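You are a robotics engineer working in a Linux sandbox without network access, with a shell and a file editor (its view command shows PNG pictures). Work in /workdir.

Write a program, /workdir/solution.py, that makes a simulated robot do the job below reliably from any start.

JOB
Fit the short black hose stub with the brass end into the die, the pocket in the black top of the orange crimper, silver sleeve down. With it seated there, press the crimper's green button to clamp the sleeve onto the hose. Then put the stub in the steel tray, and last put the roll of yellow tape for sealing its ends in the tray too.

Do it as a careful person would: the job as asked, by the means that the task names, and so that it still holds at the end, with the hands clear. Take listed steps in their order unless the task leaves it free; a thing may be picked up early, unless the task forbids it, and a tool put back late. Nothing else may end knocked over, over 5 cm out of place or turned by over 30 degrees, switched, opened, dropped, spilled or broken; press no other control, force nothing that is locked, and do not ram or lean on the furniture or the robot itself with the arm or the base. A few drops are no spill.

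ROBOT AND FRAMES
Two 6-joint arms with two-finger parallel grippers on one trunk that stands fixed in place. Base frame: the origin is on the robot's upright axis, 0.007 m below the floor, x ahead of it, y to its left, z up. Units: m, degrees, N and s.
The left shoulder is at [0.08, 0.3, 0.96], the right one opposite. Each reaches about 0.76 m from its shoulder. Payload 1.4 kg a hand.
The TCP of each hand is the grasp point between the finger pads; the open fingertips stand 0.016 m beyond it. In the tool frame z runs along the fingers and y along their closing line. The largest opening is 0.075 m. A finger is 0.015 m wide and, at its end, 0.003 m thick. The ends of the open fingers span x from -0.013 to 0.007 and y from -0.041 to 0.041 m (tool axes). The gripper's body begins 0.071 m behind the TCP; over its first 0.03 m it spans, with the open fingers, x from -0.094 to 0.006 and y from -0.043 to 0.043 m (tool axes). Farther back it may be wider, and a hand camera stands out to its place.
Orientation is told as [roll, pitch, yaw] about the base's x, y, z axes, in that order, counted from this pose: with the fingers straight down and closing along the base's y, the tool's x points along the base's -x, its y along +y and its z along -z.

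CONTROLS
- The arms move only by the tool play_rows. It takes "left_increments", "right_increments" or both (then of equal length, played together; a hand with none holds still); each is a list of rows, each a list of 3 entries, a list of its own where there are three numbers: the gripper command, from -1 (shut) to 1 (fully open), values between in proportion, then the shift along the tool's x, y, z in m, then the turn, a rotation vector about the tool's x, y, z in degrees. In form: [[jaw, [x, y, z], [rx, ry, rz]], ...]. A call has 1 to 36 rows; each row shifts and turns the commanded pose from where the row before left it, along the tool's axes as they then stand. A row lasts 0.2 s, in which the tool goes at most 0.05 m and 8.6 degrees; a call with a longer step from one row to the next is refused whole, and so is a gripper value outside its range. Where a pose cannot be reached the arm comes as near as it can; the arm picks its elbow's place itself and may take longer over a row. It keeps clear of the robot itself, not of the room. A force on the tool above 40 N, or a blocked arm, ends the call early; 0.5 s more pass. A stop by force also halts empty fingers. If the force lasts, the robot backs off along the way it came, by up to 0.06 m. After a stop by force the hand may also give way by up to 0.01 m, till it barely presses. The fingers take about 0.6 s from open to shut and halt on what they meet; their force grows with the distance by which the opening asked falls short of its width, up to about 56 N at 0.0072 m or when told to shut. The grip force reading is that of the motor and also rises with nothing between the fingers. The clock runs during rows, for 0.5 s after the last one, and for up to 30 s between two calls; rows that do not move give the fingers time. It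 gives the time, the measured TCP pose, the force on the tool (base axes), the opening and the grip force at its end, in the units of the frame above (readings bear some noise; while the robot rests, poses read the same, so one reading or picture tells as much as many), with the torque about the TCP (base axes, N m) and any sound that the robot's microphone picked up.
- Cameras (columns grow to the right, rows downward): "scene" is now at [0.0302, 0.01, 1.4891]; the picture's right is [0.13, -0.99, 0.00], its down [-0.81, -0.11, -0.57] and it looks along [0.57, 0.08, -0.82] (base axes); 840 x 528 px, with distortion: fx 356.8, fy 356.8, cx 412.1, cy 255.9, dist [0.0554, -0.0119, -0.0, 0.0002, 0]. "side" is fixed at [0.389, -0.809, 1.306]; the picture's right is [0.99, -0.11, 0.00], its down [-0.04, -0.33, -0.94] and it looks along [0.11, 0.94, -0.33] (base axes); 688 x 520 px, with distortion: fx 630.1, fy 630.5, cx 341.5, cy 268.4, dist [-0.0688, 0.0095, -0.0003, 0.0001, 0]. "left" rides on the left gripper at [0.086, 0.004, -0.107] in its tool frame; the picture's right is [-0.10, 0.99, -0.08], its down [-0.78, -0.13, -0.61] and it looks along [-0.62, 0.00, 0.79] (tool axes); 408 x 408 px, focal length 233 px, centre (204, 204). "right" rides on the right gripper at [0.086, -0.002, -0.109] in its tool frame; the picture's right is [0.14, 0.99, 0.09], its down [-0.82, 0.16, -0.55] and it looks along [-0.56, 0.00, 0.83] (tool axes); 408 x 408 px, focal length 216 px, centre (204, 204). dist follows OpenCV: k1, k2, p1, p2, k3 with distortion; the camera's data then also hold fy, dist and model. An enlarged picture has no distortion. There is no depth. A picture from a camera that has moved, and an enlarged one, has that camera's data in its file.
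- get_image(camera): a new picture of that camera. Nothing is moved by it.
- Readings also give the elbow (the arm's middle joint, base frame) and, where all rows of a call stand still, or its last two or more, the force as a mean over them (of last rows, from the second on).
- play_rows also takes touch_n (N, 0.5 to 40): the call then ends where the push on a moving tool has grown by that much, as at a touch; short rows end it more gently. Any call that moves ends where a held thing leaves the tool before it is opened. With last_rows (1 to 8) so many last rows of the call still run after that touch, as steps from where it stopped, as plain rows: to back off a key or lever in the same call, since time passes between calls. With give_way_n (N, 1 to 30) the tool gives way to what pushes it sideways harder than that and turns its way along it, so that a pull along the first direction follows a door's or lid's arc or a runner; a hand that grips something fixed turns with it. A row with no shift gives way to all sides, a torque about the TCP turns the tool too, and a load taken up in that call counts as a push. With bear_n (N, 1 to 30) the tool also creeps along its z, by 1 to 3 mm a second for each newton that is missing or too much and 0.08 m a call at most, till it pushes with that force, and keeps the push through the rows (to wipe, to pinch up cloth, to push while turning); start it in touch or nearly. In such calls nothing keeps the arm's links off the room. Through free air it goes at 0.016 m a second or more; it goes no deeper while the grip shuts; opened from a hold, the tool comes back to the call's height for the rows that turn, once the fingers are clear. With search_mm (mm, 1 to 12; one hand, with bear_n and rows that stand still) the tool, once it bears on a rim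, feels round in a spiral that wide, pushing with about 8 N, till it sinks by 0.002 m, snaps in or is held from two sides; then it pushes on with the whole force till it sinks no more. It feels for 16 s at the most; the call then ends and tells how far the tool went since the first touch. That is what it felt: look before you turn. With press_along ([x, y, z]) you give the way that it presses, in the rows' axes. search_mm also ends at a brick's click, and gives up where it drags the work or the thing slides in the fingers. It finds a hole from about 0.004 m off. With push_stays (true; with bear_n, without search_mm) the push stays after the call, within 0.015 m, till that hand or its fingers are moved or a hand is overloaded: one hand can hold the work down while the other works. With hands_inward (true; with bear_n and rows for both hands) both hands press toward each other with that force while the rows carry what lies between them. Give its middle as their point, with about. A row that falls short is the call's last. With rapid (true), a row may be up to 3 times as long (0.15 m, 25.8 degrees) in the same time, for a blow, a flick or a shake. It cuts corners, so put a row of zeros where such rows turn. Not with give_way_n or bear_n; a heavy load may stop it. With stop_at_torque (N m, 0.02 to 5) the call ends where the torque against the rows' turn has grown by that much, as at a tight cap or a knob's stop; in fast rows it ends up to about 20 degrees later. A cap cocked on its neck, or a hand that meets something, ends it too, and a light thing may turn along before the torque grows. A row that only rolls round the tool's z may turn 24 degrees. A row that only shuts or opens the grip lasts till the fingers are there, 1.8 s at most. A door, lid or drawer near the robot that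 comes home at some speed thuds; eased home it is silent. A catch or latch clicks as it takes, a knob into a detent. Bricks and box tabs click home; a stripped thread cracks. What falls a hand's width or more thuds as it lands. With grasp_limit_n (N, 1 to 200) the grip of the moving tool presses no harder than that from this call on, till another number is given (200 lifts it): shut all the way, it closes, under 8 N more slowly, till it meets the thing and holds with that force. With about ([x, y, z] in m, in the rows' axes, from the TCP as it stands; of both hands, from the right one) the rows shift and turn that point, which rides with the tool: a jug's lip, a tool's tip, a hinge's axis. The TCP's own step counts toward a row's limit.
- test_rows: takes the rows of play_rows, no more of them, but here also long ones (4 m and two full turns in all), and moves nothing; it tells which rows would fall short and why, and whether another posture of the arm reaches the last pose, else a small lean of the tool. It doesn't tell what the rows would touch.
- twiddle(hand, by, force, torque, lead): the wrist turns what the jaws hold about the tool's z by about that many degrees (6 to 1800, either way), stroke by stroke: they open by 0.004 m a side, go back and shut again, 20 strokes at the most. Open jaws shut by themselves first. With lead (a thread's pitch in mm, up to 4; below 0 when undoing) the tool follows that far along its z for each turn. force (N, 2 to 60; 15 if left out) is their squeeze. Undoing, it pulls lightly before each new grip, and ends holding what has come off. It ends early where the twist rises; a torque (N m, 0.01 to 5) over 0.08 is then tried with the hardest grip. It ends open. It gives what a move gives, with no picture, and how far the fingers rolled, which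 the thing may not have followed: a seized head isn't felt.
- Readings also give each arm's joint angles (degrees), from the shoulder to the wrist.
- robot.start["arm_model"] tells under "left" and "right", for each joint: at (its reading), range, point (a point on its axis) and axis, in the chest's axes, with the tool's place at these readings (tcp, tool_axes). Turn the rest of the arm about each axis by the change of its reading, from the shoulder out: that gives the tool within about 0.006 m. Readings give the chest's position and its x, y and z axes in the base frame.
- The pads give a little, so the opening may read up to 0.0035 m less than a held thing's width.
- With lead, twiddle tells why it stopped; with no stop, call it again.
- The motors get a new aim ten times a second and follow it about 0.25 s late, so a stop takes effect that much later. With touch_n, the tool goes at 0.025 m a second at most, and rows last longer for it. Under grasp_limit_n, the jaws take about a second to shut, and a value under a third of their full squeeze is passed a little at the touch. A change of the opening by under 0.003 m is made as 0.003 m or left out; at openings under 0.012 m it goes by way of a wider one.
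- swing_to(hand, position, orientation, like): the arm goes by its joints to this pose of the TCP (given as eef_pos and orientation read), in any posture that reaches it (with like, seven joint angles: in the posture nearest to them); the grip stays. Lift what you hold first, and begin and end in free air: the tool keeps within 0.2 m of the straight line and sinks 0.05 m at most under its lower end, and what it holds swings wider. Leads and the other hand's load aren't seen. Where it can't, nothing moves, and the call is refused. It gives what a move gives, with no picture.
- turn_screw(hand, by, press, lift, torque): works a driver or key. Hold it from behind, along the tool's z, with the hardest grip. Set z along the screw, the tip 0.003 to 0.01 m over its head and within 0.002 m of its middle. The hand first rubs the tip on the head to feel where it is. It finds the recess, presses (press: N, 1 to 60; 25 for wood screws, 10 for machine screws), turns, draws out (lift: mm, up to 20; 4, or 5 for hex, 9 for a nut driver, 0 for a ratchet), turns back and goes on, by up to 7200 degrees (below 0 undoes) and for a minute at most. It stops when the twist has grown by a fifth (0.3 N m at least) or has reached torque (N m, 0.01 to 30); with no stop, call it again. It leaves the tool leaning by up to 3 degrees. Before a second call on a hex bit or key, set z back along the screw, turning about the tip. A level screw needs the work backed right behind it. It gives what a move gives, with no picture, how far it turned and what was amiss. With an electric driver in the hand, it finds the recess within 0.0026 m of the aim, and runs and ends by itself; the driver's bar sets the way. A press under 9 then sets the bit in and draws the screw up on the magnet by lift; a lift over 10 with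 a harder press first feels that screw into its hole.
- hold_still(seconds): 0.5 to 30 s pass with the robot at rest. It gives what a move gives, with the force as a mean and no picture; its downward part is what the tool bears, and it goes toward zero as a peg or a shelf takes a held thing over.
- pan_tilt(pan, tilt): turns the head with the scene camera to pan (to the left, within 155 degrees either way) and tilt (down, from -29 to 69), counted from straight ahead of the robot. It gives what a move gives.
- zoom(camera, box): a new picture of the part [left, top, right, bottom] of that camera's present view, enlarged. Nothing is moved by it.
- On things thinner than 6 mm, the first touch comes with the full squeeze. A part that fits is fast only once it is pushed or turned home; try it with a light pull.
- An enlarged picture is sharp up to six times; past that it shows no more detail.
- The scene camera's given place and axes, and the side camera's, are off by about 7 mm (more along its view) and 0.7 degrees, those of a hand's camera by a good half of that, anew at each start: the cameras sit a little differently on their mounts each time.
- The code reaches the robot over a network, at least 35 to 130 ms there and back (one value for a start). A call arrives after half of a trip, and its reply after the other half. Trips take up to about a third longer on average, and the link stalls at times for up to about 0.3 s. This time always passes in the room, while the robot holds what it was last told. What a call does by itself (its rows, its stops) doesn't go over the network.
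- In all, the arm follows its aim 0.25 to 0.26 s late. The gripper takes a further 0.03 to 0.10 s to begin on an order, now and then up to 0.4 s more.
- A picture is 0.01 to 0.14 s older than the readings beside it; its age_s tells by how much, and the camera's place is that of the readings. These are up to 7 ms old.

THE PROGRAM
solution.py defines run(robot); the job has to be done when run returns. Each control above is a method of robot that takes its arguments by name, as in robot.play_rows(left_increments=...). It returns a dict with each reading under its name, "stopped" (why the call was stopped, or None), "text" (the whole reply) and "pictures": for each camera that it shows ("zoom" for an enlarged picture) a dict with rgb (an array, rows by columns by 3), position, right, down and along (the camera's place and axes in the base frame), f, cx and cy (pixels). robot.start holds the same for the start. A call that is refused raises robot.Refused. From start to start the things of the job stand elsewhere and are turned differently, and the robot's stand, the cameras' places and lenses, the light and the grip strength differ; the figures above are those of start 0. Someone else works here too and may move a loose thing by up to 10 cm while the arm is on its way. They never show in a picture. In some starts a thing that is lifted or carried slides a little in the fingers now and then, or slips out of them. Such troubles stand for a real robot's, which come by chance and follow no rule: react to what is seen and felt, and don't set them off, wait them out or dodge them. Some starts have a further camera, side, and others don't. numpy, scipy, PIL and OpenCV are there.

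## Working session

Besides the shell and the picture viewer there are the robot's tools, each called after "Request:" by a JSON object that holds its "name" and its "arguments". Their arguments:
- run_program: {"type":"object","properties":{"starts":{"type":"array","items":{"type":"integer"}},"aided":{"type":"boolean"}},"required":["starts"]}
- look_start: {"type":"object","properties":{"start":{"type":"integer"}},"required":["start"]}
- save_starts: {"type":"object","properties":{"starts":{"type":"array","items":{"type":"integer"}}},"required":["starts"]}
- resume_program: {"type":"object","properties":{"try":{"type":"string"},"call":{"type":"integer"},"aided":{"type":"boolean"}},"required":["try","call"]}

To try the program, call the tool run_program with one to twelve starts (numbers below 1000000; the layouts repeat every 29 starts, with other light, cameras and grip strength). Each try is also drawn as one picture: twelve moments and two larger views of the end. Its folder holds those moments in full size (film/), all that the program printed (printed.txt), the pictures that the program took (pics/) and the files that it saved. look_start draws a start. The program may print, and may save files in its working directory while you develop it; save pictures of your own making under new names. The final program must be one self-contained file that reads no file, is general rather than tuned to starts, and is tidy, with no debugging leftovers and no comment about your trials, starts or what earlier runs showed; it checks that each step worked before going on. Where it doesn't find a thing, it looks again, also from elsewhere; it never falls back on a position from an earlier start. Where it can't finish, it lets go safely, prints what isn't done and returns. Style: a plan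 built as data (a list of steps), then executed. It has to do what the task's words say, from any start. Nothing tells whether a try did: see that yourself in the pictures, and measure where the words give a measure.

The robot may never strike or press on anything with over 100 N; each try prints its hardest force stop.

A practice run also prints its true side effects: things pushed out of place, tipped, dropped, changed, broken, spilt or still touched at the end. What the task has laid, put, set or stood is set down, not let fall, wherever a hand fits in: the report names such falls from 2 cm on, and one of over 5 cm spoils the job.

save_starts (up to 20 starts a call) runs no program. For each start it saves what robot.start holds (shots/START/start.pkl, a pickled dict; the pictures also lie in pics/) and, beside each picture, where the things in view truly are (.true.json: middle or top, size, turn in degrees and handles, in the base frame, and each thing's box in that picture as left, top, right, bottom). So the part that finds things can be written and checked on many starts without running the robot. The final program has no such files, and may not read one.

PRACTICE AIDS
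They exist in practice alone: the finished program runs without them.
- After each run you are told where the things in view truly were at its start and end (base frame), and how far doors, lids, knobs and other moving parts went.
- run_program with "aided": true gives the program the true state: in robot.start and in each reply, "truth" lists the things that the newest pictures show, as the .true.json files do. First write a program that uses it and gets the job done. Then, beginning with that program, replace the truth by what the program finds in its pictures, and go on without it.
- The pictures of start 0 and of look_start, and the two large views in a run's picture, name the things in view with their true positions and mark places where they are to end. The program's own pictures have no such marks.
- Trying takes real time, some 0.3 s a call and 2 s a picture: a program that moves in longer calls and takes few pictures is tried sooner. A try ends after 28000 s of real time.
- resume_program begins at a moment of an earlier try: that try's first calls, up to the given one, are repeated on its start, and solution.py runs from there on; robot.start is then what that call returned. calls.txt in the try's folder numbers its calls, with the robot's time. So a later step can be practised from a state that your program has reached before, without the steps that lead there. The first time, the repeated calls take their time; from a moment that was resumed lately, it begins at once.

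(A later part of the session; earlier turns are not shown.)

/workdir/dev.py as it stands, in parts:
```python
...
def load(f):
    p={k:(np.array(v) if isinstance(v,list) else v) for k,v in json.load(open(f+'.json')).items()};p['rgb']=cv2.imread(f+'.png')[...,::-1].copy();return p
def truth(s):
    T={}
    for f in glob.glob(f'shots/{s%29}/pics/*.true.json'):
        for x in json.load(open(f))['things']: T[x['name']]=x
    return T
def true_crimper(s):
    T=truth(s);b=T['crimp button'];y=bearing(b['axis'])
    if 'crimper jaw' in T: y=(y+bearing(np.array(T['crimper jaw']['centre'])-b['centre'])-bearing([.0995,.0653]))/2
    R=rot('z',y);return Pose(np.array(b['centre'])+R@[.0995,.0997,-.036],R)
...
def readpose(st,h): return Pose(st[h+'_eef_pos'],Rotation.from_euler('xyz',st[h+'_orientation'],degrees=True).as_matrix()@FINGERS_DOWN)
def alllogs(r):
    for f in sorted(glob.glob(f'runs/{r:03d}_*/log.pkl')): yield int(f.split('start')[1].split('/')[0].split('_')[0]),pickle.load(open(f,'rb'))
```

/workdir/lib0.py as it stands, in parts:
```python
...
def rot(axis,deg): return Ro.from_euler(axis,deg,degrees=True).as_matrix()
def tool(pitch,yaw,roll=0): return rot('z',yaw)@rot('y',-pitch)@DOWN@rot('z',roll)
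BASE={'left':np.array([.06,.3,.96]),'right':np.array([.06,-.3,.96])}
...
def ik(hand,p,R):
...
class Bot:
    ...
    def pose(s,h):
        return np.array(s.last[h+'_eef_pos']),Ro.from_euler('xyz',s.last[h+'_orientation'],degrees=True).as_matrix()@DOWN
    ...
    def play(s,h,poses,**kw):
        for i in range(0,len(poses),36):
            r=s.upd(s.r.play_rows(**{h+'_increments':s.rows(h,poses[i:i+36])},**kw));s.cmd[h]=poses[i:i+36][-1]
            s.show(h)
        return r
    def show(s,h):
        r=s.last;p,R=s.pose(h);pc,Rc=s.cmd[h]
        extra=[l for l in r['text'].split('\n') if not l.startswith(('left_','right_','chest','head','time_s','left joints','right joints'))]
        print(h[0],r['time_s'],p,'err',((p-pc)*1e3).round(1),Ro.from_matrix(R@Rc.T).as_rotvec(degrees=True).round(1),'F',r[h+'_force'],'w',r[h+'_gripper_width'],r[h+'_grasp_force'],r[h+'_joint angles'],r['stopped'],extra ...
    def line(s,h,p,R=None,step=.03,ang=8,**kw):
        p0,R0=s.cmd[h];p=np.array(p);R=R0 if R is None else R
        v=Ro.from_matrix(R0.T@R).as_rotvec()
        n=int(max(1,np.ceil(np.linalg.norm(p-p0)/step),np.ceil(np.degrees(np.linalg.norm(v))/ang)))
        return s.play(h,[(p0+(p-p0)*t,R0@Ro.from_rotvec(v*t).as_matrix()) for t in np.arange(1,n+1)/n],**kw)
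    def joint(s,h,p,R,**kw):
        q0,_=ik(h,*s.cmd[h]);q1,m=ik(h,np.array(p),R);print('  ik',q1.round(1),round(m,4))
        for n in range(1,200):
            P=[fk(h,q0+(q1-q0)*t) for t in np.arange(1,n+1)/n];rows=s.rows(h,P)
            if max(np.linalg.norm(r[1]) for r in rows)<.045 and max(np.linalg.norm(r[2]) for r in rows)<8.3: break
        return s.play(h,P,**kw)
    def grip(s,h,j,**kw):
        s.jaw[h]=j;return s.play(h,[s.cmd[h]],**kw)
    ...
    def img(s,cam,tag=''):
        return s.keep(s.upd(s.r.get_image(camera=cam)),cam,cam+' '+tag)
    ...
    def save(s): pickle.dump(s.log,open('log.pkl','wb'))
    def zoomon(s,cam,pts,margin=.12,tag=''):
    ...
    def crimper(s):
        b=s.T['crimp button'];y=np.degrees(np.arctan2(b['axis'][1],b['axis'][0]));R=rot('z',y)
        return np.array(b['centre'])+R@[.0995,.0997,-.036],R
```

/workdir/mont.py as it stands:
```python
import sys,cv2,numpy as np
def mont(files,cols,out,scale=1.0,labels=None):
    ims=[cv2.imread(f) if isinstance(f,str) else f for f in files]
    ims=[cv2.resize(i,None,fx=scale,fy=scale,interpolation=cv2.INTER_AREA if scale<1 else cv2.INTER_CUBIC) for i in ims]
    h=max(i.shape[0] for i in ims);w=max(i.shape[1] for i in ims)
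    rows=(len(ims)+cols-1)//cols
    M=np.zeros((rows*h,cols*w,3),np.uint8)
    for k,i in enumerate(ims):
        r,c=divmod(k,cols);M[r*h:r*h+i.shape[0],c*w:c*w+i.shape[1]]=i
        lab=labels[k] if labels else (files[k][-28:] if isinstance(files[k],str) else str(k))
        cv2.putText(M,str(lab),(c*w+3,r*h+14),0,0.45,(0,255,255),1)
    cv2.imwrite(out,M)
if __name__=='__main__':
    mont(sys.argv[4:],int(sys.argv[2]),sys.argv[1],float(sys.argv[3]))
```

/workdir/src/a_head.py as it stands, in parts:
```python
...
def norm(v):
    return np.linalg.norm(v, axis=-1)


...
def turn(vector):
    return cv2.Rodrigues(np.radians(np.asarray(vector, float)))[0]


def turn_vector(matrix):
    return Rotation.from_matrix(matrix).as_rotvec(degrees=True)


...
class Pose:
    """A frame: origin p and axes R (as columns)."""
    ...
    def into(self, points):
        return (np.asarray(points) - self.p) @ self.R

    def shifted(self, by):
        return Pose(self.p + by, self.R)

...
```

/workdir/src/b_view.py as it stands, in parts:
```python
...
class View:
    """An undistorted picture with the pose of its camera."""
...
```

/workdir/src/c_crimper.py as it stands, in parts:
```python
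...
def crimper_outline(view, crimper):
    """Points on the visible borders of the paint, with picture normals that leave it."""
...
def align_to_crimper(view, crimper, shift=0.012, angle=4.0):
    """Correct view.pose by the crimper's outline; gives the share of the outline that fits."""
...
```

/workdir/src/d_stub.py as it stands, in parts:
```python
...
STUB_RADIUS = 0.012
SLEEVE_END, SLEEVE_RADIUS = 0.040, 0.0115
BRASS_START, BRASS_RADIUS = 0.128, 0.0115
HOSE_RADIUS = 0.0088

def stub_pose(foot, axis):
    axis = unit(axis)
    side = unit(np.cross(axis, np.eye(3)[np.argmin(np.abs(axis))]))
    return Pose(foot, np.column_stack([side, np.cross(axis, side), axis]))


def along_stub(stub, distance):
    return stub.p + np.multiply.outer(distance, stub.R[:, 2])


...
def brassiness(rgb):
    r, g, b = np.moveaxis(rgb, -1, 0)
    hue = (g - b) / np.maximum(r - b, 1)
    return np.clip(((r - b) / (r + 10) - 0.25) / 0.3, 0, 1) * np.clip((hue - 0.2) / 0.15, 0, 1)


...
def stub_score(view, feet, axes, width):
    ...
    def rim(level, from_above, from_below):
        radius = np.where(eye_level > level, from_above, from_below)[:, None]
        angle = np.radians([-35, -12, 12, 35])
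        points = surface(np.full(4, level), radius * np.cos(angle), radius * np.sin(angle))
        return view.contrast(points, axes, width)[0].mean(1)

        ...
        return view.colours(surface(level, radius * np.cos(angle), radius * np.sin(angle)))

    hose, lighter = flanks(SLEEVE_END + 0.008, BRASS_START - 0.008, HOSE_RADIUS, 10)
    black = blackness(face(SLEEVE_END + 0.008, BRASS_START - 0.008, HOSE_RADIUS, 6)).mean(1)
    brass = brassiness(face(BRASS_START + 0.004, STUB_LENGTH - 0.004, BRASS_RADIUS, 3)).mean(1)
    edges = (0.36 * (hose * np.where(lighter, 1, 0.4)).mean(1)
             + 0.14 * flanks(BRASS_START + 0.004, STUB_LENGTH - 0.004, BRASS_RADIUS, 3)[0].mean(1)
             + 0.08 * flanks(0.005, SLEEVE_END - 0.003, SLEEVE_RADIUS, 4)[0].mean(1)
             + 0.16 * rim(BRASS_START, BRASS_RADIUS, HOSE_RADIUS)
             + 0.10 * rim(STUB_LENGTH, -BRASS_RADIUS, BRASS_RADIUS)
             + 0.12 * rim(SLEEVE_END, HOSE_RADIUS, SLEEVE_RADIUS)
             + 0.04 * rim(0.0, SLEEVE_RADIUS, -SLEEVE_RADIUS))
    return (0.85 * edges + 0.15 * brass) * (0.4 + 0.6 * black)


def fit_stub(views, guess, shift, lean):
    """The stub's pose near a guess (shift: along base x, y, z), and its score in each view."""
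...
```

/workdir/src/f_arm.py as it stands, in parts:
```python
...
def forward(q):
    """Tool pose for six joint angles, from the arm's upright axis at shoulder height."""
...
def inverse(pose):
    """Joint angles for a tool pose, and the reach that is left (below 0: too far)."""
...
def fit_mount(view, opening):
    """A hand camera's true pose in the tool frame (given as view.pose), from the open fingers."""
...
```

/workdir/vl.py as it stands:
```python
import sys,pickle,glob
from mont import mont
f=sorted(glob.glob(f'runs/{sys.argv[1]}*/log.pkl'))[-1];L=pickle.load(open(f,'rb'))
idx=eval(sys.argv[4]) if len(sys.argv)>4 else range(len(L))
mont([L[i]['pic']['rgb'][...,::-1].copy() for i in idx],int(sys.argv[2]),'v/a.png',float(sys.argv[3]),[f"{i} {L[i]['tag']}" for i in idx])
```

View /workdir/v/a.png

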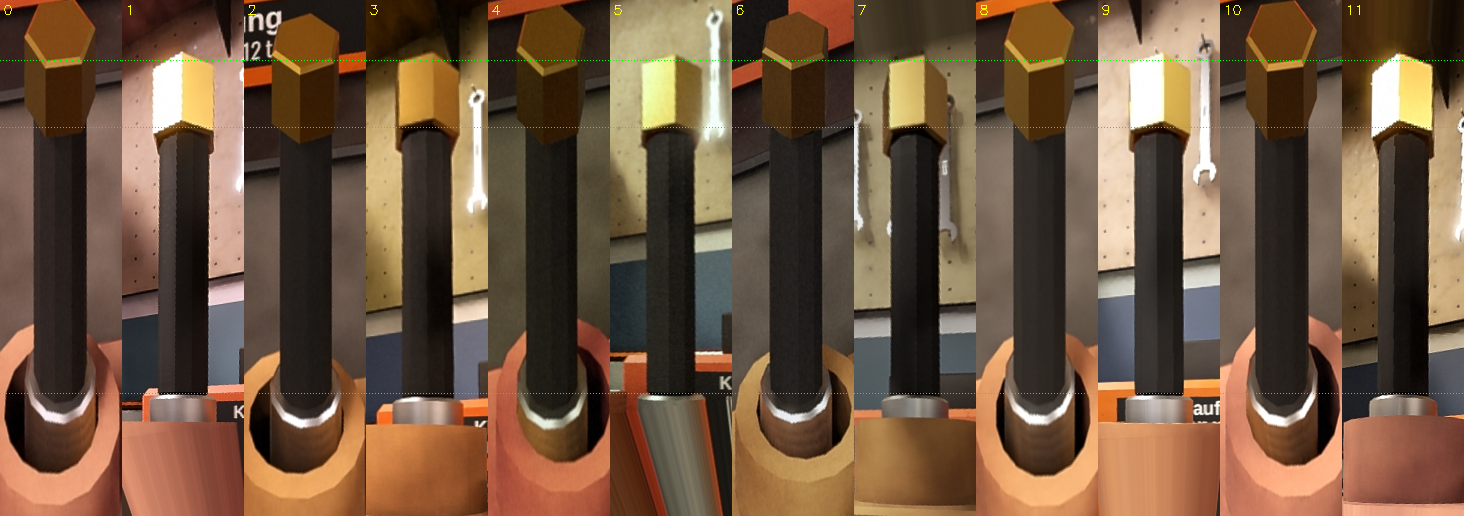

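```bash
cd /workdir; python3 - <<'E'
s=open('src/d_stub.py').read()
s=s.replace('0.040, 0.0115','0.036, 0.0115').replace('0.128, 0.0115','0.1275, 0.0112').replace('HOSE_RADIUS = 0.0088','HOSE_RADIUS = 0.0085').replace('rim(BRASS_START, BRASS_RADIUS, HOSE_RADIUS)','rim(BRASS_START, BRASS_RADIUS, BRASS_RADIUS)')
s=s.replace('''    return np.clip(((r - b) / (r + 10) - 0.25) / 0.3, 0, 1) * np.clip((hue - 0.2) / 0.15, 0, 1)''','''    tint = np.clip(((r - b) / (r + 10) - 0.25) / 0.3, 0, 1) * np.clip((hue - 0.2) / 0.15, 0, 1)
    return np.maximum(tint, np.clip((g - 225) / 30, 0, 0.8))''')
open('src/d_stub.py','w').write(s)
E
cat > t5.py <<'E'
from dev import *
D=[]
for s,L in alllogs(5):
    C=true_crimper(s);h='right'
    e=[e for e in L if e['tag']==h+' zoom fingers'][0];v=View(e['pic']);v.pose=readpose(e['state'],h).inverse()@v.given
    M,q=fit_mount(v,e['state'][h+'_gripper_width']);base=np.array([.06,-.3,.96]);obs=[]
    for e in L:
        if e['tag']==h+' zoom crimper':
            w=View(e['pic']);T=readpose(e['state'],h);w.pose=T@M;align_to_crimper(w,C);obs.append((inverse(T.shifted(-base))[0],w.pose,crimper_outline(w,C)[0].mean(0)))
    D.append((s,L,C,M,obs))
def model(q,x,M,piv):
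    R=turn(x[9:12]);T=forward(q+x[:6]).shifted(base+x[6:9])@Pose(piv-R@piv,R);return T,T@Pose([0,0,0],turn(x[12:]))@M
sig=np.array([.4]*6+[.001]*3+[3]*3+[.4]*3)
def fit(d,piv):
    s,L,C,M,obs=d
    def res(x):
        r=[]
        for q,P,c in obs:
            K=model(q,x,M,piv)[1];r+=[(K.into(c)-P.into(c))/.001,turn_vector(K.R@P.R.T)/.35]
        return np.r_[np.concatenate(r),x/sig]
    return least_squares(res,np.zeros(15),x_scale=sig)
for px in(0,-.044):
  print(px,[(pz,round(sum(fit(d,np.array([px,0,pz])).cost for d in D))) for pz in(-.05,-.08,-.1,-.13,-.166,-.2)])
piv=np.array([-.044,0,-.13])
for d in D:
    s,L,C,M,obs=d;r=fit(d,piv);print(s,r.x[:6].round(1),r.x[9:].round(1),np.sqrt(((r.fun[:-15].reshape(-1,6)*[1,1,1,.35,.35,.35])**2).mean(0)).round(1))
    st=np.array(truth(s)['hydraulic hose stub']['centre']);S=stub_pose(st-UP*.075,UP)
    sc=View([e for e in L if e['tag']=='scene zoom crimper'][0]['pic']);align_to_crimper(sc,C)
    a=View([e for e in L if e['tag']=='scene zoom stub'][0]['pic']);a.pose=sc.pose
    e=[e for e in L if e['tag']=='right zoom stub'][0];b=View(e['pic']);b.pose=model(inverse(readpose(e['state'],h).shifted(-base))[0],r.x,M,piv)[1]
    for vs,sh in(([a],np.array([.008,.008,.001])),([b],.008)):
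        F,q=fit_stub(vs,S.shifted([.003,-.003,0]),sh,2);print('    stub',((along_stub(F,.105)-along_stub(S,.105))*1e3).round(1),np.degrees(F.R[:2,2]).round(1),np.round(q,2))
E
python3 t5.py
```

```text
0 [(-0.05, 341), (-0.08, 340), (-0.1, 339), (-0.13, 338), (-0.166, 337), (-0.2, 335)]
-0.044 [(-0.05, 343), (-0.08, 342), (-0.1, 341), (-0.13, 339), (-0.166, 338), (-0.2, 336)]
1 [ 0.1 -0.3  0.4  0.2 -0.2  0. ] [ 0.3 -0.1  0.3 -0.2 -0.1  0.1] [0.8 1.2 2.  0.2 0.4 0.3]
    stub [-1.   0.3  0.2] [ 1.1 -0.3] [0.69]
    stub [-2.5  0.2 -0.2] [0.2 0.2] [0.66]
10 [-0.1  0.7  0.3  1.1 -0.3  0. ] [ 0.2 -0.5  1.5  0.1  0.4 -0. ] [0.9 1.  0.9 0.1 0.5 0.3]
    stub [-2.8  0.5 -0.1] [ 0.8 -0.2] [0.7]
    stub [-8.6  2.4 -0. ] [ 0.4 -0. ] [0.78]
13 [ 0.5 -1.6  0.2 -1.5 -0.4 -0. ] [-0.1  0.5 -1.4 -0.2 -1.3  0. ] [0.9 2.1 3.6 0.2 0.3 0.3]
    stub [-2.8 -0.5  0.1] [1.2 0.2] [0.69]
    stub [10.2  0.6 -3.3] [ 1.2 -0.1] [0.67]
2 [ 0.9  1.4 -0.1  2.5 -2.3 -0. ] [-0.2 -0.1 -2.6  0.5  0.8 -0.2] [2.5 2.9 2.4 0.6 0.8 0.3]
    stub [-1.4 -0.4 -0.1] [ 1.3 -0.1] [0.68]
    stub [-11.4  -0.7   0.3] [ 0.1 -1.3] [0.74]
3 [ 0.2 -0.4  0.3 -0.1 -1.3  0. ] [-0.1  0.   2.   0.1 -0.3  0. ] [0.8 1.1 2.2 0.2 0.4 0.2]
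    stub [-1.7 -0.5 -0.1] [ 1.1 -0.1] [0.71]
    stub [ 0.5 -2.1 -0.9] [ 0.2 -0.7] [0.71]
7 [-0.2  1.2  0.9  1.4  0.5  0.1] [ 0.  -0.1  4.8 -0.4  0.5  0.2] [1.4 1.8 2.2 0.2 0.7 0.4]
    stub [-2.1  0.5  0.5] [ 1.1 -0.4] [0.71]
    stub [-12.4   4.    4.6] [-0.4 -0.4] [0.74]
```

```bash
cd /workdir; sed -i "s|R=turn(x\[9:12\]);T=|R=turn(rot('z',-q[5])@x[9:12]);T=|" t5.py; python3 t5.py
```

```text
0 [(-0.05, 267), (-0.08, 261), (-0.1, 258), (-0.13, 254), (-0.166, 253), (-0.2, 256)]
-0.044 [(-0.05, 252), (-0.08, 247), (-0.1, 244), (-0.13, 242), (-0.166, 243), (-0.2, 247)]
1 [ 0.1 -0.3  0.4  0.1 -0.1  0. ] [ 0.2  0.2  0.1  0.1 -0.3  0.2] [0.9 1.3 2.  0.1 0.4 0.4]
    stub [-1.   0.3  0.2] [ 1.1 -0.3] [0.69]
    stub [-2.7  0.3 -0.5] [0.3 0.1] [0.66]
10 [-0.1  0.7  0.1  0.1 -0.   0. ] [ 0.5  1.6  1.5  0.2 -0.4  0.1] [1.  1.2 0.9 0.1 0.3 0.3]
    stub [-2.8  0.5 -0.1] [ 0.8 -0.2] [0.7]
    stub [-8.2  2.7 -0.1] [ 0.7 -0. ] [0.78]
13 [ 0.6 -1.7  0.5 -0.1 -0.  -0. ] [ 0.6 -2.1 -1.1 -0.4 -0.4 -0. ] [0.8 1.9 3.2 0.4 0.3 0.3]
    stub [-2.8 -0.5  0.1] [1.2 0.2] [0.69]
    stub [ 9.2  0.8 -3.4] [ 1.  -0.4] [0.67]
2 [ 1.2  1.4 -0.5  0.2 -0.1 -0. ] [ 3.1  3.8 -2.3 -0.1  0.2 -0. ] [2.  2.6 2.  0.3 0.4 0.3]
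    stub [-1.4 -0.4 -0.1] [ 1.3 -0.1] [0.68]
    stub [-11.5   0.6   2.5] [ 0.6 -1.7] [0.74]
3 [ 0.5 -0.4  0.3 -0.  -0.1  0. ] [ 1.7 -0.1  2.  -0.2 -0.3  0.1] [0.5 1.1 2.1 0.1 0.4 0.2]
    stub [-1.7 -0.5 -0.1] [ 1.1 -0.1] [0.71]
    stub [-0.1 -1.6 -0.9] [ 0.5 -0.7] [0.71]
7 [-0.4  1.2  0.7  0.5 -0.1  0.1] [-0.8  1.5  4.9 -0.3  0.2  0.2] [1.3 1.8 2.5 0.2 0.6 0.4]
    stub [-2.1  0.5  0.5] [ 1.1 -0.4] [0.71]
    stub [-11.8   3.8   5.1] [-0.2 -0.4] [0.74]
```

```bash
cd /workdir; python3 - <<'E'
s=open('t5.py').read()
s=s.replace("sig=np.array([.4]*6+[.001]*3+[3]*3+[.4]*3)","sig=np.array([2]*6+[.02]*3+[.01]*3+[.4]*3)")
a=s.index('for px in');b=s.index('piv=np.array([-.044')
s=s[:a]+s[b:]
s=s.replace("r.x[9:].round(1)","(r.x[6:9]*1e3).round(1),r.x[12:].round(1),round(r.cost)")
s=s.replace("(([a],np.array([.008,.008,.001])),([b],.008))","(([b],.008),)")
s+='''    P=Pose(pickle.load(open(f'shots/{s}/start.pkl','rb'))['right_eef_pos'],FINGERS_DOWN)
    print('    err at start',((model(inverse(P.shifted(-base))[0],r.x,M,piv)[0].p-P.p)*1e3).round(1))
'''
open('t5.py','w').write(s)
E
python3 t5.py
```

```text
1 [ 0.7  0.2  2.  -1.6 -0.6  0.6] [-2.4 -5.1 11.7] [ 0.1 -0.3  0.1] 14 [0.9 1.  1.  0.2 0.3 0.3]
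    stub [-9.9 -3.8  2.2] [0.8 0. ] [0.66]
    err at start [-7.8 -3.6  3.1]
10 [-0.3  0.6  0.8  1.5 -0.4  1.2] [5.6 2.2 6.7] [ 0.1 -0.5  0.2] 8 [0.9 0.7 0.5 0.1 0.2 0.3]
    stub [-5.7  2.  -0.1] [0.7 0.2] [0.78]
    err at start [-5.7  0.4  2.4]
13 [ 0.6  0.3  1.4 -5.3 -0.8 -1.4] [-18.7  -1.8  13. ] [-0.3 -0.2  0.1] 14 [0.9 0.8 1.  0.3 0.2 0.1]
    stub [-5.  -2.3  2.6] [ 0.6 -0.7] [0.67]
    err at start [-4.6 -1.5  2.7]
2 [ 1.7  2.3 -2.5  5.1 -3.3 -2.6] [ 5.4 -2.5  2.9] [0.1 0.  0. ] 42 [1.7 2.4 1.7 0.3 0.4 0.1]
    stub [-1.7  1.1  0.2] [ 0.6 -1.4] [0.74]
    err at start [-5.2 -4.6  3.7]
3 [ 0.9  0.6  1.5 -2.  -2.2  2.3] [-5.7 -2.7 12.2] [-0.2 -0.2  0.1] 9 [0.5 0.5 0.9 0.1 0.3 0.2]
    stub [-7.5 -3.8  3. ] [ 0.4 -1. ] [0.71]
    err at start [-6.  -1.7  2.2]
7 [-0.2 -0.5  3.3  1.8  0.8  4.7] [14.8 -3.9 10.4] [-0.5 -0.2  0.2] 24 [1.  0.7 1.6 0.2 0.5 0.3]
    stub [-9.7 -2.4  3.8] [0. 0.] [0.74]
    err at start [-10.9  -4.    3.9]
```

```bash
cd /workdir; cat > e3.py <<'E'
def run(robot):
    b=Bot(robot);h='right';show=b.show;b.show=lambda h:None
    import builtins;pr=builtins.print;builtins.print=lambda *a:None if a and a[0]=='  ik' else pr(*a)
    try:
        b.joint(h,[.3,-.38,1.1],tool(40,-20));b.joint('left',[.25,.45,1.1],tool(40,40))
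        robot.pan_tilt(pan=-10,tilt=42);b.sc=b.img('scene');O,C=b.crimper()
        W=lambda p:O+np.array(p)@C.T
        body=W([[x,y,z] for x in(-.085,.085) for y in(-.19,.19) for z in(0,.06)]+[[0,-.19,.145],[0,-.087,.145]])
        st=np.array(b.T['hydraulic hose stub']['centre'])
        b.joint(h,[.4,-.3,1.15],tool(80,0));p,R=b.pose(h);b.zoomon(h,[p+R@[.007,y,z] for y in(-.045,.045) for z in(.016,-.03)],.08,'fingers')
        d=st-BASE[h];yaw=np.degrees(np.arctan2(d[1],d[0]));R=tool(90,yaw)
        b.joint(h,st+[0,0,.1]-R[:,2]*.07,R);b.line(h,st+[0,0,.025]-R[:,2]*.05,R)
        b.zoomon(h,[st+[0,0,.075],st-[0,0,.05]],.2,'stub')
        b.line(h,st+[0,0,.025],R,step=.01);b.zoomon(h,[st+[0,0,.075],st-[0,0,.05]],.2,'stub');b.grip(h,-1);show(h)
        b.line(h,st+[0,0,.12],R,step=.02);show(h);p,R=b.pose(h)
        b.zoomon(h,[p+[0,0,.05],p-[0,0,.08]],.2,'held');b.img('scene')
        rng=np.random.default_rng(0);n=0
        while n<36:
            p=rng.uniform([.35,-.35,1.14],[.78,0.0,1.24]);d=p-BASE[h]
            R=tool(rng.uniform(25,100),np.degrees(np.arctan2(d[1],d[0]))+rng.uniform(-25,25),rng.choice([0,0,-80,80]))
            q,m=ik(h,p,R)
            if m<.002 or abs(q[3])>80: continue
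            n+=1;b.joint(h,p,R);r=b.play(h,[b.cmd[h]]);b.log.append(dict(tag='pose',truth=r['truth'],cmd=(p,R),state={k:v for k,v in r.items() if k not in('pictures','text')}))
            if r['right_gripper_width']<.008: show(h);break
        show(h)
    finally: b.save()
E
cat lib0.py e3.py > solution.py
cat > t6.py <<'E'
from dev import *
for s,L in alllogs(5):
    d=pickle.load(open(f'shots/{s}/start.pkl','rb'));h='right';M0=readpose(d,h).inverse()@View(d['pictures'][h]).given
    print(s,[(((View(e['pic']).given@M0.inverse()).p-readpose(e['state'],h).p)*1e3).round(1) for e in L if e['tag']=='right zoom crimper'])
E
python3 t6.py
```

```text
1 [array([0.2, 0.7, 0.3]), array([-0.1,  0.4,  0.1]), array([ 0.1,  0.3, -0.1]), array([-0. ,  0.4, -0.1]), array([ 0. ,  0.6, -0.2])]
10 [array([0.4, 0.8, 0.5]), array([-0.1, -0.1, -0.1]), array([-0.2,  0.1,  0.1]), array([ 0.2, -0.1, -0.1]), array([-0. , -0.3, -0.3])]
13 [array([0.4, 0.3, 0.5]), array([0.4, 0.2, 0.2]), array([ 0.2, -0.7, -0. ]), array([ 0.1,  0. , -0.2]), array([-0.3,  0.2,  0.2])]
2 [array([0.5, 0.5, 0.7]), array([-0.5,  0.1, -0.8]), array([-0.2,  0.2,  0.6]), array([ 0. ,  0.7, -0.3]), array([1.2, 1. , 3. ])]
3 [array([-0.4,  1. , -0.1]), array([-0. ,  0.4, -0. ]), array([-0.4,  0.2,  0.5]), array([-0.3,  1. , -0.2]), array([-0.1,  0.1, -0.4])]
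7 [array([0.2, 0.3, 0.1]), array([ 0.3,  0.1, -0.1]), array([-0.1, -0.2, -0.1]), array([ 0.3, -0.1, -0. ]), array([0.3, 0.3, 0. ])]
```

Request:
{"name": "run_program", "arguments": {"starts": [2,7,13], "aided": true}}

```text
start 2: the program ran to its end; ended at 153 s after 87 calls; force stops 0; side effects: hose stub is still touched; picture: runs/006_start2/film.png
truly, at the start (base frame, m): hydraulic hose stub middle [0.58, -0.174, 0.959], turned -86.0 degrees; crimp button middle [0.736, -0.315, 0.914], slid to -0.0 (shut 0.0, open 0.004); parts tray middle [0.579, 0.058, 0.895], turned -151.0 degrees; electrical tape roll middle [0.54, 0.239, 0.887], turned 54.0 degrees; wheel spacer middle [0.751, 0.287, 0.886], turned 134.0 degrees; crimper jaw middle [0.828, -0.239, 0.957], slid to 0.0 (shut 0.0, open 0.018); drill chuck middle [0.686, 0.485, 1.169], turned to 0.0 degrees (shut 0.0, open 360.0)
truly, at the end (base frame, m): hydraulic hose stub middle [0.423, -0.138, 1.175], turned -97.0 degrees; crimper die top [0.824, -0.204, 0.938], turned -84.0 degrees; crimp button middle [0.736, -0.315, 0.914], slid to -0.0 (shut 0.0, open 0.004); parts tray middle [0.579, 0.058, 0.895], turned -151.0 degrees; electrical tape roll middle [0.54, 0.239, 0.887], turned 54.0 degrees; drill chuck middle [0.686, 0.485, 1.169], turned to 0.0 degrees (shut 0.0, open 360.0); drill press switch middle [0.624, 0.478, 1.348], turned to -0.0 degrees (shut 0.0, open 90.0)
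truly, parts that move: crimp button slides from 0 (shut) to 4 (open) mm: -0 at the start, -0 to -0 on the way, -0 at the end; crimper jaw slides from 0 (shut) to 18 (open) mm: 0 at the start, 0 to 0 on the way, 0 at the end; drill chuck turns from 0 (shut) to 360 (open) degrees: 0 at the start, 0 to 0 on the way, 0 at the end; drill press switch turns from 0 (shut) to 90 (open) degrees: -0 at the start, -0 to -0 on the way, -0 at the end
r 13.0 [ 0.5767 -0.1703  0.9877] err [-3.3  3.7  3.7] [ 0.7 -0.6  0.6] F [-4.7, -0.7, 1.5] w 0.0155 53.6 [14.0, 20.7, 0.0, 128.0, -59.4, 89.7, 0.5] None []
r 14.6 [ 0.5761 -0.1718  1.0571] err [ -3.9   2.2 -21.9] [-0.4  3.   0.7] F [0.3, 0.3, -4.5] w 0.0155 54.3 [13.8, 9.9, 0.0, 118.8, -35.6, 89.5, 0.3] None []
r 152.7 [ 0.4328 -0.1298  1.2109] err [-2.4 -2.5 -8. ] [-0.5  1.1 -0.3] F [-1.2, -2.9, -3.3] w 0.0159 54.1 [32.4, -7.4, 0.0, 83.4, 36.4, 112.0, 8.5] None []

start 7: the program ran to its end; ended at 159 s after 87 calls; force stops 0; side effects: hose stub is still touched; picture: runs/006_start7/film.png
truly, at the start (base frame, m): hydraulic hose stub middle [0.437, -0.139, 0.967], turned -103.0 degrees; crimper die top [0.668, -0.226, 0.946], turned -97.0 degrees; crimp button middle [0.557, -0.313, 0.922], slid to -0.0 (shut 0.0, open 0.004); parts tray middle [0.457, 0.066, 0.904], turned 67.0 degrees; electrical tape roll middle [0.512, 0.28, 0.896], turned 134.0 degrees; crimper jaw middle [0.664, -0.26, 0.965], slid to 0.0 (shut 0.0, open 0.018); rusty brake rotor middle [0.458, -0.63, 0.904], turned 43.0 degrees; wheel spacer middle [0.726, 0.204, 0.894], turned 122.0 degrees
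truly, at the end (base frame, m): hydraulic hose stub middle [0.433, -0.133, 1.19], turned -134.0 degrees; crimper die top [0.668, -0.226, 0.946], turned -97.0 degrees; crimp button middle [0.557, -0.313, 0.922], slid to -0.0 (shut 0.0, open 0.004); parts tray middle [0.457, 0.066, 0.904], turned 67.0 degrees; electrical tape roll middle [0.512, 0.28, 0.896], turned 134.0 degrees; crimper jaw middle [0.664, -0.26, 0.965], slid to 0.0 (shut 0.0, open 0.018)
truly, parts that move: crimp button slides from 0 (shut) to 4 (open) mm: -0 at the start, -0 to -0 on the way, -0 at the end; crimper jaw slides from 0 (shut) to 18 (open) mm: 0 at the start, 0 to 0 on the way, 0 at the end; drill chuck turns from 0 (shut) to 360 (open) degrees: 0 at the start, 0 to 0 on the way, 0 at the end
r 13.5 [ 0.4354 -0.1405  0.9894] err [-1.6 -1.5 -2.6] [-0.1  0.2  0.2] F [-2.2, -3.0, 1.7] w 0.0166 57.8 [22.8, -4.2, 0.0, 156.5, -62.0, 89.5, 0.0] None []
r 15.1 [ 0.4354 -0.14    1.0702] err [ -1.6  -1.  -16.8] [-1.   2.3  0.3] F [1.4, -0.7, -4.8] w 0.0166 57.7 [22.9, -19.4, 0.0, 142.7, -30.9, 89.5, 0.0] None []
r 159.2 [ 0.433  -0.13    1.2109] err [-2.2 -2.7 -8. ] [-0.7  1.2 -0.2] F [-2.4, -2.1, -5.6] w 0.0158 58.3 [32.4, -7.3, 0.0, 83.3, 36.5, 111.8, 8.2] None []

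start 13: the program ran to its end; ended at 156 s after 87 calls; force stops 0; side effects: hose stub is still touched; picture: runs/006_start13/film.png
truly, at the start (base frame, m): hydraulic hose stub middle [0.493, -0.034, 0.954], turned -78.0 degrees; crimper die top [0.739, -0.067, 0.933], turned -84.0 degrees; crimp button middle [0.65, -0.177, 0.909], slid to -0.0 (shut 0.0, open 0.004); parts tray middle [0.508, 0.185, 0.891], turned 94.0 degrees; electrical tape roll middle [0.456, 0.39, 0.883], turned 11.0 degrees; rusty brake rotor middle [0.608, -0.546, 0.891], turned 54.0 degrees; wheel spacer middle [0.702, 0.388, 0.881], turned 109.0 degrees; crimper jaw middle [0.742, -0.101, 0.952], slid to 0.0 (shut 0.0, open 0.018)
truly, at the end (base frame, m): hydraulic hose stub middle [0.423, -0.127, 1.176], turned -102.0 degrees; crimp button middle [0.65, -0.177, 0.909], slid to -0.0 (shut 0.0, open 0.004); parts tray middle [0.508, 0.185, 0.891], turned 94.0 degrees; electrical tape roll middle [0.456, 0.39, 0.883], turned 11.0 degrees; drill chuck middle [0.605, 0.623, 1.165], turned to 0.0 degrees (shut 0.0, open 360.0); crimper jaw middle [0.742, -0.101, 0.952], slid to 0.0 (shut 0.0, open 0.018); drill press switch middle [0.543, 0.616, 1.343], turned to 0.0 degrees (shut 0.0, open 90.0); drill quill middle [0.605, 0.623, 1.288], slid to -0.0 (shut 0.0, open 0.085)
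truly, parts that move: crimp button slides from 0 (shut) to 4 (open) mm: -0 at the start, -0 to -0 on the way, -0 at the end; crimper jaw slides from 0 (shut) to 18 (open) mm: 0 at the start, 0 to 0 on the way, 0 at the end; drill chuck turns from 0 (shut) to 360 (open) degrees: 0 at the start, 0 to 0 on the way, 0 at the end; drill press switch turns from 0 (shut) to 90 (open) degrees: 0 at the start, 0 to 0 on the way, 0 at the end; drill quill slides from 0 (shut) to 85 (open) mm: -0 at the start, -0 to -0 on the way, -0 at the end
r 13.7 [ 0.4918 -0.0346  0.9826] err [-1.2 -0.6  3.6] [ 0.3 -0.5  0. ] F [-3.2, -0.9, 1.9] w 0.0208 54.2 [31.6, 17.2, 0.0, 134.8, -62.6, 90.0, 0.0] None []
r 15.3 [ 0.4916 -0.0359  1.054 ] err [ -1.4  -1.9 -20. ] [-1.6  2.4 -0.1] F [0.0, 0.2, -4.4] w 0.0208 53.6 [31.4, 4.9, 0.0, 125.4, -37.4, 89.9, -0.1] None []
r 155.6 [ 0.4334 -0.13    1.2093] err [-1.8 -2.7 -9.6] [-0.5  1.1 -0.2] F [-1.6, -2.4, -4.4] w 0.0205 54.6 [32.3, -7.5, 0.0, 83.9, 36.0, 111.8, 8.4] None []
```

```bash
cd /workdir; cat > t7.py <<'E'
from dev import *
base=np.array([.06,-.3,.96])
def grav(q):
    a2=q[1];a3=q[1]+q[2]-13.76;a4=q[1]+q[2]+q[3];s=lambda a:np.sin(np.radians(a));c=lambda a:np.cos(np.radians(a))
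    t4=s(a4)*(0.5+0.5*c(q[4]));t3=.25*t4+.75*s(a3);t2=.5*t3+.5*s(a2)
    return np.array([0,t2,t3,t4,c(a4)*s(q[4]),-s(a4)*s(q[5])])
for s,L in alllogs(6):
    Q=[];P=[];E=[]
    for e in L:
        if e['tag']!='pose': continue
        t=[t for t in e['truth'] if 'stub' in t['name']][0];j=e['state']['right_joint angles'];q=np.array([j[0],j[1],j[3],j[4],90-j[5],j[6]])
        Q.append(q);P.append(t['centre']);E.append(inverse(Pose(*e['cmd']).shifted(-base))[0]-q)
        d=forward(q).shifted(base).p-readpose(e['state'],'right').p;assert norm(d)<.0015,d
    P=np.array(P);G=np.array([grav(q) for q in Q]);E=np.array(E);print(s,len(P),t,'lag',E.mean(0).round(2),E.std(0).round(2))
    for name,on in[('none',[0,0,0,0]),('joint',[1,0,0,0]),('joint+base',[1,1,0,0]),('joint+grav',[1,0,1,0]),('joint+sign',[1,0,0,1]),('j+b+g',[1,1,1,0]),('all',[1,1,1,1])]:
        sig=np.r_[[.1]*3,[3*on[0]]*6,[.02*on[1]]*3,[1*on[2]]*6,[1*on[3]]*6]+1e-6
        def res(x): return np.r_[np.ravel([forward(q+x[3:9]+x[12:18]*g+x[18:]*np.tanh(g*10)).shifted(base+x[9:12]).out(x[:3])-p for q,p,g in zip(Q,P,G)])/.0006,x/sig]
        r=least_squares(res,np.zeros(24),x_scale=sig);x=r.x
        print(f'  {name:11}',(r.fun[:-24].reshape(-1,3).std(0)*.6).round(1),(x[:3]*1e3).round(1),x[3:9].round(1),(x[9:12]*1e3).round(1),x[12:18].round(1),x[18:].round(1))
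E
python3 t7.py; python3 vl.py 006_start7 4 1 "[2,3,4]"
```

```text
13 36 {'name': 'hydraulic hose stub', 'centre': [0.423, -0.127, 1.176], 'size': [0.024, 0.024, 0.15], 'yaw': -102.0, 'tilt': 19, 'foot_top_z': [1.1, 1.253]} lag [ 0.21 -0.12 -0.74 -1.27 -0.1   0.13] [0.25 0.67 0.78 0.8  0.5  0.65]
  none        [4.1 6.1 7.3] [41.5  0.8  1.8] [ 0. -0. -0. -0.  0.  0.] [-0.  0.  0.] [-0. -0. -0. -0. -0. -0.] [-0. -0. -0. -0. -0. -0.]
  joint       [2.  3.8 4.2] [46.6 -4.   4.5] [ 1.  -1.1  0.7 -2.7 -1.1 -0. ] [-0. -0. -0.] [ 0.  0. -0. -0. -0. -0.] [-0.  0.  0. -0. -0. -0.]
  joint+base  [1.2 1.5 1.4] [47.4 -5.4 14.1] [ 0.1  0.5  0.4 -4.5 -0.7 -0. ] [-19.8   3.    6.5] [-0.  0. -0. -0. -0. -0.] [-0.  0.  0. -0. -0. -0.]
  joint+grav  [1.5 3.9 1.9] [46.4 -4.1  5.4] [ 0.9 -3.3  6.9 -3.2 -1.  -0. ] [-0.  0. -0.] [ 0.   2.3 -4.7 -1.4 -2.1 -0.2] [ 0.  0.  0. -0.  0. -0.]
  joint+sign  [1.8 3.7 4.1] [46.1 -4.2  4.5] [  1.  -10.1   0.8  -2.5  -1.2  -0. ] [-0. -0. -0.] [ 0.  0. -0. -0. -0.  0.] [-0.   9.   0.1 -0.3 -0.4 -0.6]
  j+b+g       [1.  1.3 1.2] [46.8 -5.3 13.9] [ 0.2 -0.7  1.  -4.1 -0.6 -0. ] [-17.3   2.9   3.2] [-0.   1.  -0.2 -0.5  0.1 -0.8] [-0. -0.  0. -0. -0.  0.]
  all         [1.  1.3 1.2] [46.8 -5.3 13.9] [ 0.2  1.1  0.8 -3.6 -0.6 -0. ] [-17.6   2.9   3.6] [-0.   1.  -0.1 -0.7  1.2 -0.9] [-0.  -1.8  0.1 -0.4 -0.2  0.1]
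2 36 {'name': 'hydraulic hose stub', 'centre': [0.423, -0.138, 1.175], 'size': [0.024, 0.024, 0.15], 'yaw': -97.0, 'tilt': 31, 'foot_top_z': [1.103, 1.248]} lag [ 0.12 -0.21 -0.65 -1.03  0.02  0.03] [0.27 0.66 0.81 0.74 0.53 0.51]
  none        [5.8 8.3 8.2] [26.4 -7.9  4.5] [0. 0. 0. 0. 0. 0.] [-0.  0. -0.] [-0.  0.  0.  0.  0.  0.] [0. 0. 0. 0. 0. 0.]
  joint       [3.2 4.8 4.6] [17.9 -5.2 -2.3] [ 0.4  2.2 -1.5  3.4 -0.6 -0. ] [0. 0. 0.] [ 0. -0.  0.  0.  0. -0.] [-0. -0. -0.  0. -0.  0.]
  joint+base  [2.7 3.7 3.7] [ 17.1  -4.5 -10.1] [ 0.6  0.9 -1.5  5.4 -1.1 -0. ] [14.9  3.9 -6.9] [-0.  0. -0.  0. -0. -0.] [-0. -0. -0.  0. -0.  0.]
  joint+grav  [3.1 5.  3.9] [17.8 -5.2 -1. ] [ 0.4  2.7 -4.7  1.4 -0.6 -0. ] [0. 0. 0.] [ 0.  -0.7  2.6  3.6  1.5 -0.6] [ 0. -0. -0.  0. -0.  0.]
  joint+sign  [3.2 4.8 4.4] [18.2 -5.  -2.8] [ 0.5 10.4 -1.4  2.8 -0.6 -0. ] [0. 0. 0.] [ 0. -0.  0.  0.  0. -0.] [ 0.  -8.1 -0.2  0.3 -0.3  0.8]
  j+b+g       [2.6 3.6 3.7] [16.9 -4.4 -9.8] [ 0.6  0.  -1.3  2.2 -1.  -0. ] [ 16.5   3.9 -14.1] [-0.   0.7 -0.9  4.1 -1.1 -0.2] [-0. -0. -0.  0. -0.  0.]
  all         [2.5 3.6 3.6] [17.  -4.4 -9.8] [ 0.5  2.3 -1.2  2.2 -1.   0. ] [ 16.    4.  -13.2] [ 0.   0.7 -0.8  3.6  2.2 -0.6] [ 0.  -2.2 -0.1  0.2 -0.7  0.3]
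7 36 {'name': 'hydraulic hose stub', 'centre': [0.433, -0.133, 1.19], 'size': [0.024, 0.024, 0.15], 'yaw': -134.0, 'tilt': 20, 'foot_top_z': [1.114, 1.267]} lag [ 0.05 -0.25 -0.56 -1.11  0.05  0.14] [0.2  0.66 0.7  0.69 0.54 0.46]
  none        [4.9 7.5 7.3] [ 8.6 -2.1  6.1] [-0.  0.  0.  0. -0.  0.] [-0. -0. -0.] [-0.  0.  0.  0.  0.  0.] [-0.  0.  0.  0.  0.  0.]
  joint       [2.3 3.5 3. ] [1.1 3.1 0.4] [-0.5  1.7 -0.9  3.3  0.3 -0. ] [ 0. -0.  0.] [ 0. -0.  0.  0.  0. -0.] [-0. -0. -0.  0. -0.  0.]
  joint+base  [1.9 2.1 1.7] [ 0.4  4.1 -6. ] [ 0.3  0.6 -0.7  4.8  0.4 -0. ] [14.2 -4.9 -4.4] [-0. -0.  0.  0. -0. -0.] [-0. -0. -0.  0. -0.  0.]
  joint+grav  [1.8 3.7 2. ] [0.8 3.  1.3] [-0.5  2.5 -4.5  2.1  0.2 -0. ] [ 0. -0.  0.] [ 0.  -1.   2.8  3.   2.6 -1.8] [ 0. -0. -0.  0. -0.  0.]
  joint+sign  [2.2 3.4 2.9] [1.6 3.3 0.1] [-0.5  8.8 -0.9  2.7  0.2  0. ] [ 0. -0.  0.] [-0. -0.  0.  0.  0. -0.] [ 0.  -7.  -0.1  0.3 -0.   1.5]
  j+b+g       [1.8 2.1 1.6] [ 0.2  4.  -5.4] [ 0.2  0.6 -0.6  3.2  0.5  0. ] [14.  -4.7 -5.6] [-0.   0.  -0.5  2.3  0.4 -1.1] [-0. -0. -0.  0. -0.  0.]
  all         [1.7 1.9 1.6] [ 0.3  4.  -5.2] [ 0.2  1.5 -0.6  2.9  0.5  0. ] [13.1 -4.5 -4.2] [-0.  -0.  -0.2  2.1  3.8 -2.9] [-0.  -0.8 -0.1  0.3 -0.7  1.8]
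```

View /workdir/v/a.png

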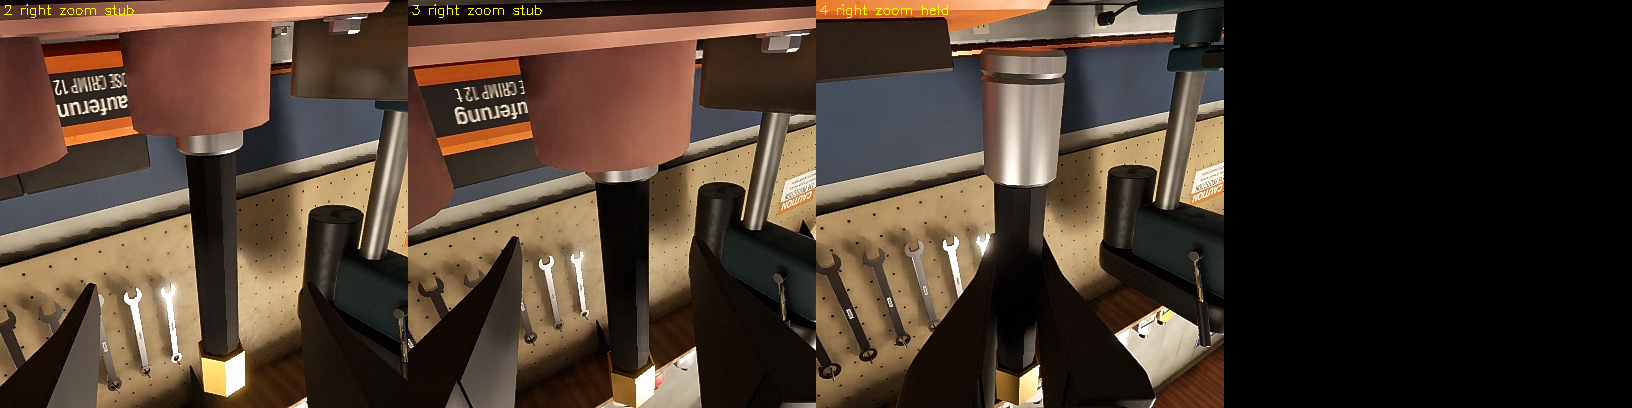

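```bash
cd /workdir; cat > t8.py <<'E'
exec(open('t7.py').read().split("for s,L in")[0])
for s,L in alllogs(6):
    Q=[];P=[];E=[];TL=[]
    for e in L:
        if e['tag']!='pose': continue
        t=[t for t in e['truth'] if 'stub' in t['name']][0];j=e['state']['right_joint angles'];q=np.array([j[0],j[1],j[3],j[4],90-j[5],j[6]])
        Q.append(q);P.append(t['centre']);E.append(inverse(Pose(*e['cmd']).shifted(-base))[0]-q);TL.append(t['tilt'])
    P=np.array(P);G=np.array([grav(q) for q in Q]);E=np.array(E);Q=np.array(Q);Dq=np.sign(np.diff(Q,axis=0,prepend=Q[:1]));Qn=(Q-Q.mean(0))/60;tt=np.linspace(-1,1,len(Q))
    print(s)
    for name,F in[('plain',0*E),('lag',E),('dir',Dq),('gain',Qn),('drift',None),('toolrot',1)]:
        sig=np.r_[[.1]*3,[3]*6,[.02]*3,[3]*6]
        def res(x):
            if F is None: f=[forward(q+x[3:9]).shifted(base+x[9:12]).out(x[:3]+x[12:15]*t*.003+x[15:]*t*t*.003) for q,t in zip(Q,tt)]
            elif name=='toolrot': f=[forward(q+x[3:9]).shifted(base+x[9:12]).out(x[:3]+rot('z',-q[5])@x[12:15]*.003)+rot('z',q[0])@x[15:]*.003 for q in Q]
            else: f=[forward(q+x[3:9]+x[12:18]*g).shifted(base+x[9:12]).out(x[:3]) for q,g in zip(Q,F)]
            return np.r_[np.ravel(f-P)/.0006,x/sig]
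        r=least_squares(res,np.zeros(18),x_scale=sig);x=r.x;R=r.fun[:-18].reshape(-1,3)*.6
        print(f'  {name:8}',R.std(0).round(1),(x[:3]*1e3).round(1),x[3:9].round(1),(x[9:12]*1e3).round(1),x[12:18].round(1))
        if name=='plain' and s==2: print(np.array([rr@forward(q).R for rr,q in zip(R,Q)]).T.round().astype(int))
E
python3 t8.py
```

```text
13
  plain    [1.2 1.5 1.4] [47.4 -5.4 14.1] [ 0.1  0.5  0.4 -4.5 -0.7 -0. ] [-19.8   3.    6.5] [0. 0. 0. 0. 0. 0.]
  lag      [1.2 1.2 1.3] [47.3 -5.3 13.8] [ 0.2  0.5  0.6 -4.5 -0.7 -0. ] [-19.7   3.2   8.1] [-0.5  0.1 -0.1  0.1 -0.3  0.2]
  dir      [1.2 0.9 1.4] [47.3 -5.2 14.1] [ 0.2  0.4  0.5 -4.6 -0.7 -0. ] [-19.6   2.4   6.5] [-0.1  0.  -0.  -0.  -0.  -0. ]
  gain     [1.  1.3 1.1] [47.  -5.2 12.3] [ 0.2 -0.3  0.9 -4.6 -0.7 -0. ] [-14.9   3.5   2.4] [0.4 0.6 0.  0.4 0.5 0.4]
  drift    [1.1 1.4 1.4] [47.6 -5.3 14.5] [ 0.1  0.5  0.3 -4.4 -0.7 -0. ] [-20.    3.6   6.2] [-0.   0.2  0.2 -0.2 -0.2 -0.5]
  toolrot  [1.2 1.4 1.4] [47.2 -5.3 14.2] [ 0.2  0.6  0.6 -5.2 -0.7 -0. ] [-18.2   3.4   7.7] [ 0.9 -0.2  0.  -0.9 -0.   0.5]
2
  plain    [2.7 3.7 3.7] [ 17.1  -4.5 -10.1] [ 0.6  0.9 -1.5  5.4 -1.1 -0. ] [14.9  3.9 -6.9] [0. 0. 0. 0. 0. 0.]
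[[ 7  6  8  9 10  7 11  5  5  3  1  0  0  2  1 -1 -2 -7 -4 -1 -3  0  0 -2 -3 -6 -4 -5 -2 -5 -4 -7 -4 -6 -3 -6]
 [-2  0  0  0  0  2  1  0 -2  0  0 -1  0  0  2 -3  0 -6 -3 -1  2  0  4  2  0  0  1  3  0  2 -3  1  2 -2  0  0]
 [-1 -1  5  3  3  3  3  5  2  0  1  2  1  2 -4 -1 -1  0 -4 -2 -1 -2 -1 -3 -3 -1 -4 -1 -3  3  2 -2  0  0  1 -1]]
  lag      [2.6 3.5 3.6] [ 16.9  -4.7 -10.6] [ 0.5  0.7 -2.1  5.4 -1.1 -0. ] [ 16.    5.1 -10.5] [-0.3 -0.2 -0.4 -0.4  0.2  0.7]
  dir      [2.4 3.6 3.6] [ 16.7  -4.4 -11.3] [ 0.6  1.2 -2.1  5.7 -1.4  0. ] [15.2  4.  -9.4] [-0.1 -0.1 -0.1 -0.2  0.4  0.5]
  gain     [2.6 3.6 3.7] [16.9 -4.3 -8.2] [ 0.6  0.6 -1.6  5.7 -1.  -0. ] [14.3  3.5 -8.8] [-0.5  0.1 -0.2 -0.7 -0.6 -0.1]
  drift    [2.  1.6 2.1] [18.4 -4.3 -7.9] [ 0.5  0.7 -1.2  5.  -1.5 -0. ] [13.6  5.  -7.6] [ 2.5 -0.1  0.7 -1.3 -0.1 -1. ]
  toolrot  [2.6 3.6 3.7] [16.9 -4.4 -9.8] [ 0.5  1.1 -1.7  5.7 -1.2 -0. ] [17.4  4.  -6.3] [-0.7  0.2 -0.  -1.3  0.2 -0.4]
7
  plain    [1.9 2.1 1.7] [ 0.4  4.1 -6. ] [ 0.3  0.6 -0.7  4.8  0.4  0. ] [14.2 -4.9 -4.4] [0. 0. 0. 0. 0. 0.]
  lag      [1.6 1.8 1.6] [-0.2  3.8 -6.5] [ 0.3  0.8 -0.9  5.1  0.5  0. ] [13.8 -5.  -4.5] [-0.7 -0.1 -0.   0.1 -0.2  3.1]
  dir      [1.6 1.7 1.6] [ 0.   4.3 -6.5] [ 0.4  0.8 -1.   4.9  0.3  0. ] [13.9 -5.3 -5.3] [-0.1 -0.  -0.  -0.   0.1  0.9]
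  gain     [1.8 2.1 1.6] [ 0.   4.2 -7.3] [ 0.3  1.2 -0.9  4.6  0.3  0. ] [13.2 -5.1 -3.5] [-0.3 -0.   0.3  0.5  0.5  0.9]
  drift    [1.7 2.  1.6] [ 0.1  4.4 -6.4] [ 0.3  0.7 -0.6  4.6  0.6  0. ] [13.7 -5.6 -3.2] [ 0.3  0.  -0.3  0.4 -0.3  0.8]
  toolrot  [1.8 2.1 1.7] [ 0.4  4.2 -6. ] [ 0.4  0.7 -0.8  5.3  0.4  0. ] [14.6 -3.3 -4.1] [-0.8 -0.2 -0.  -0.3 -0.8 -0.3]
```

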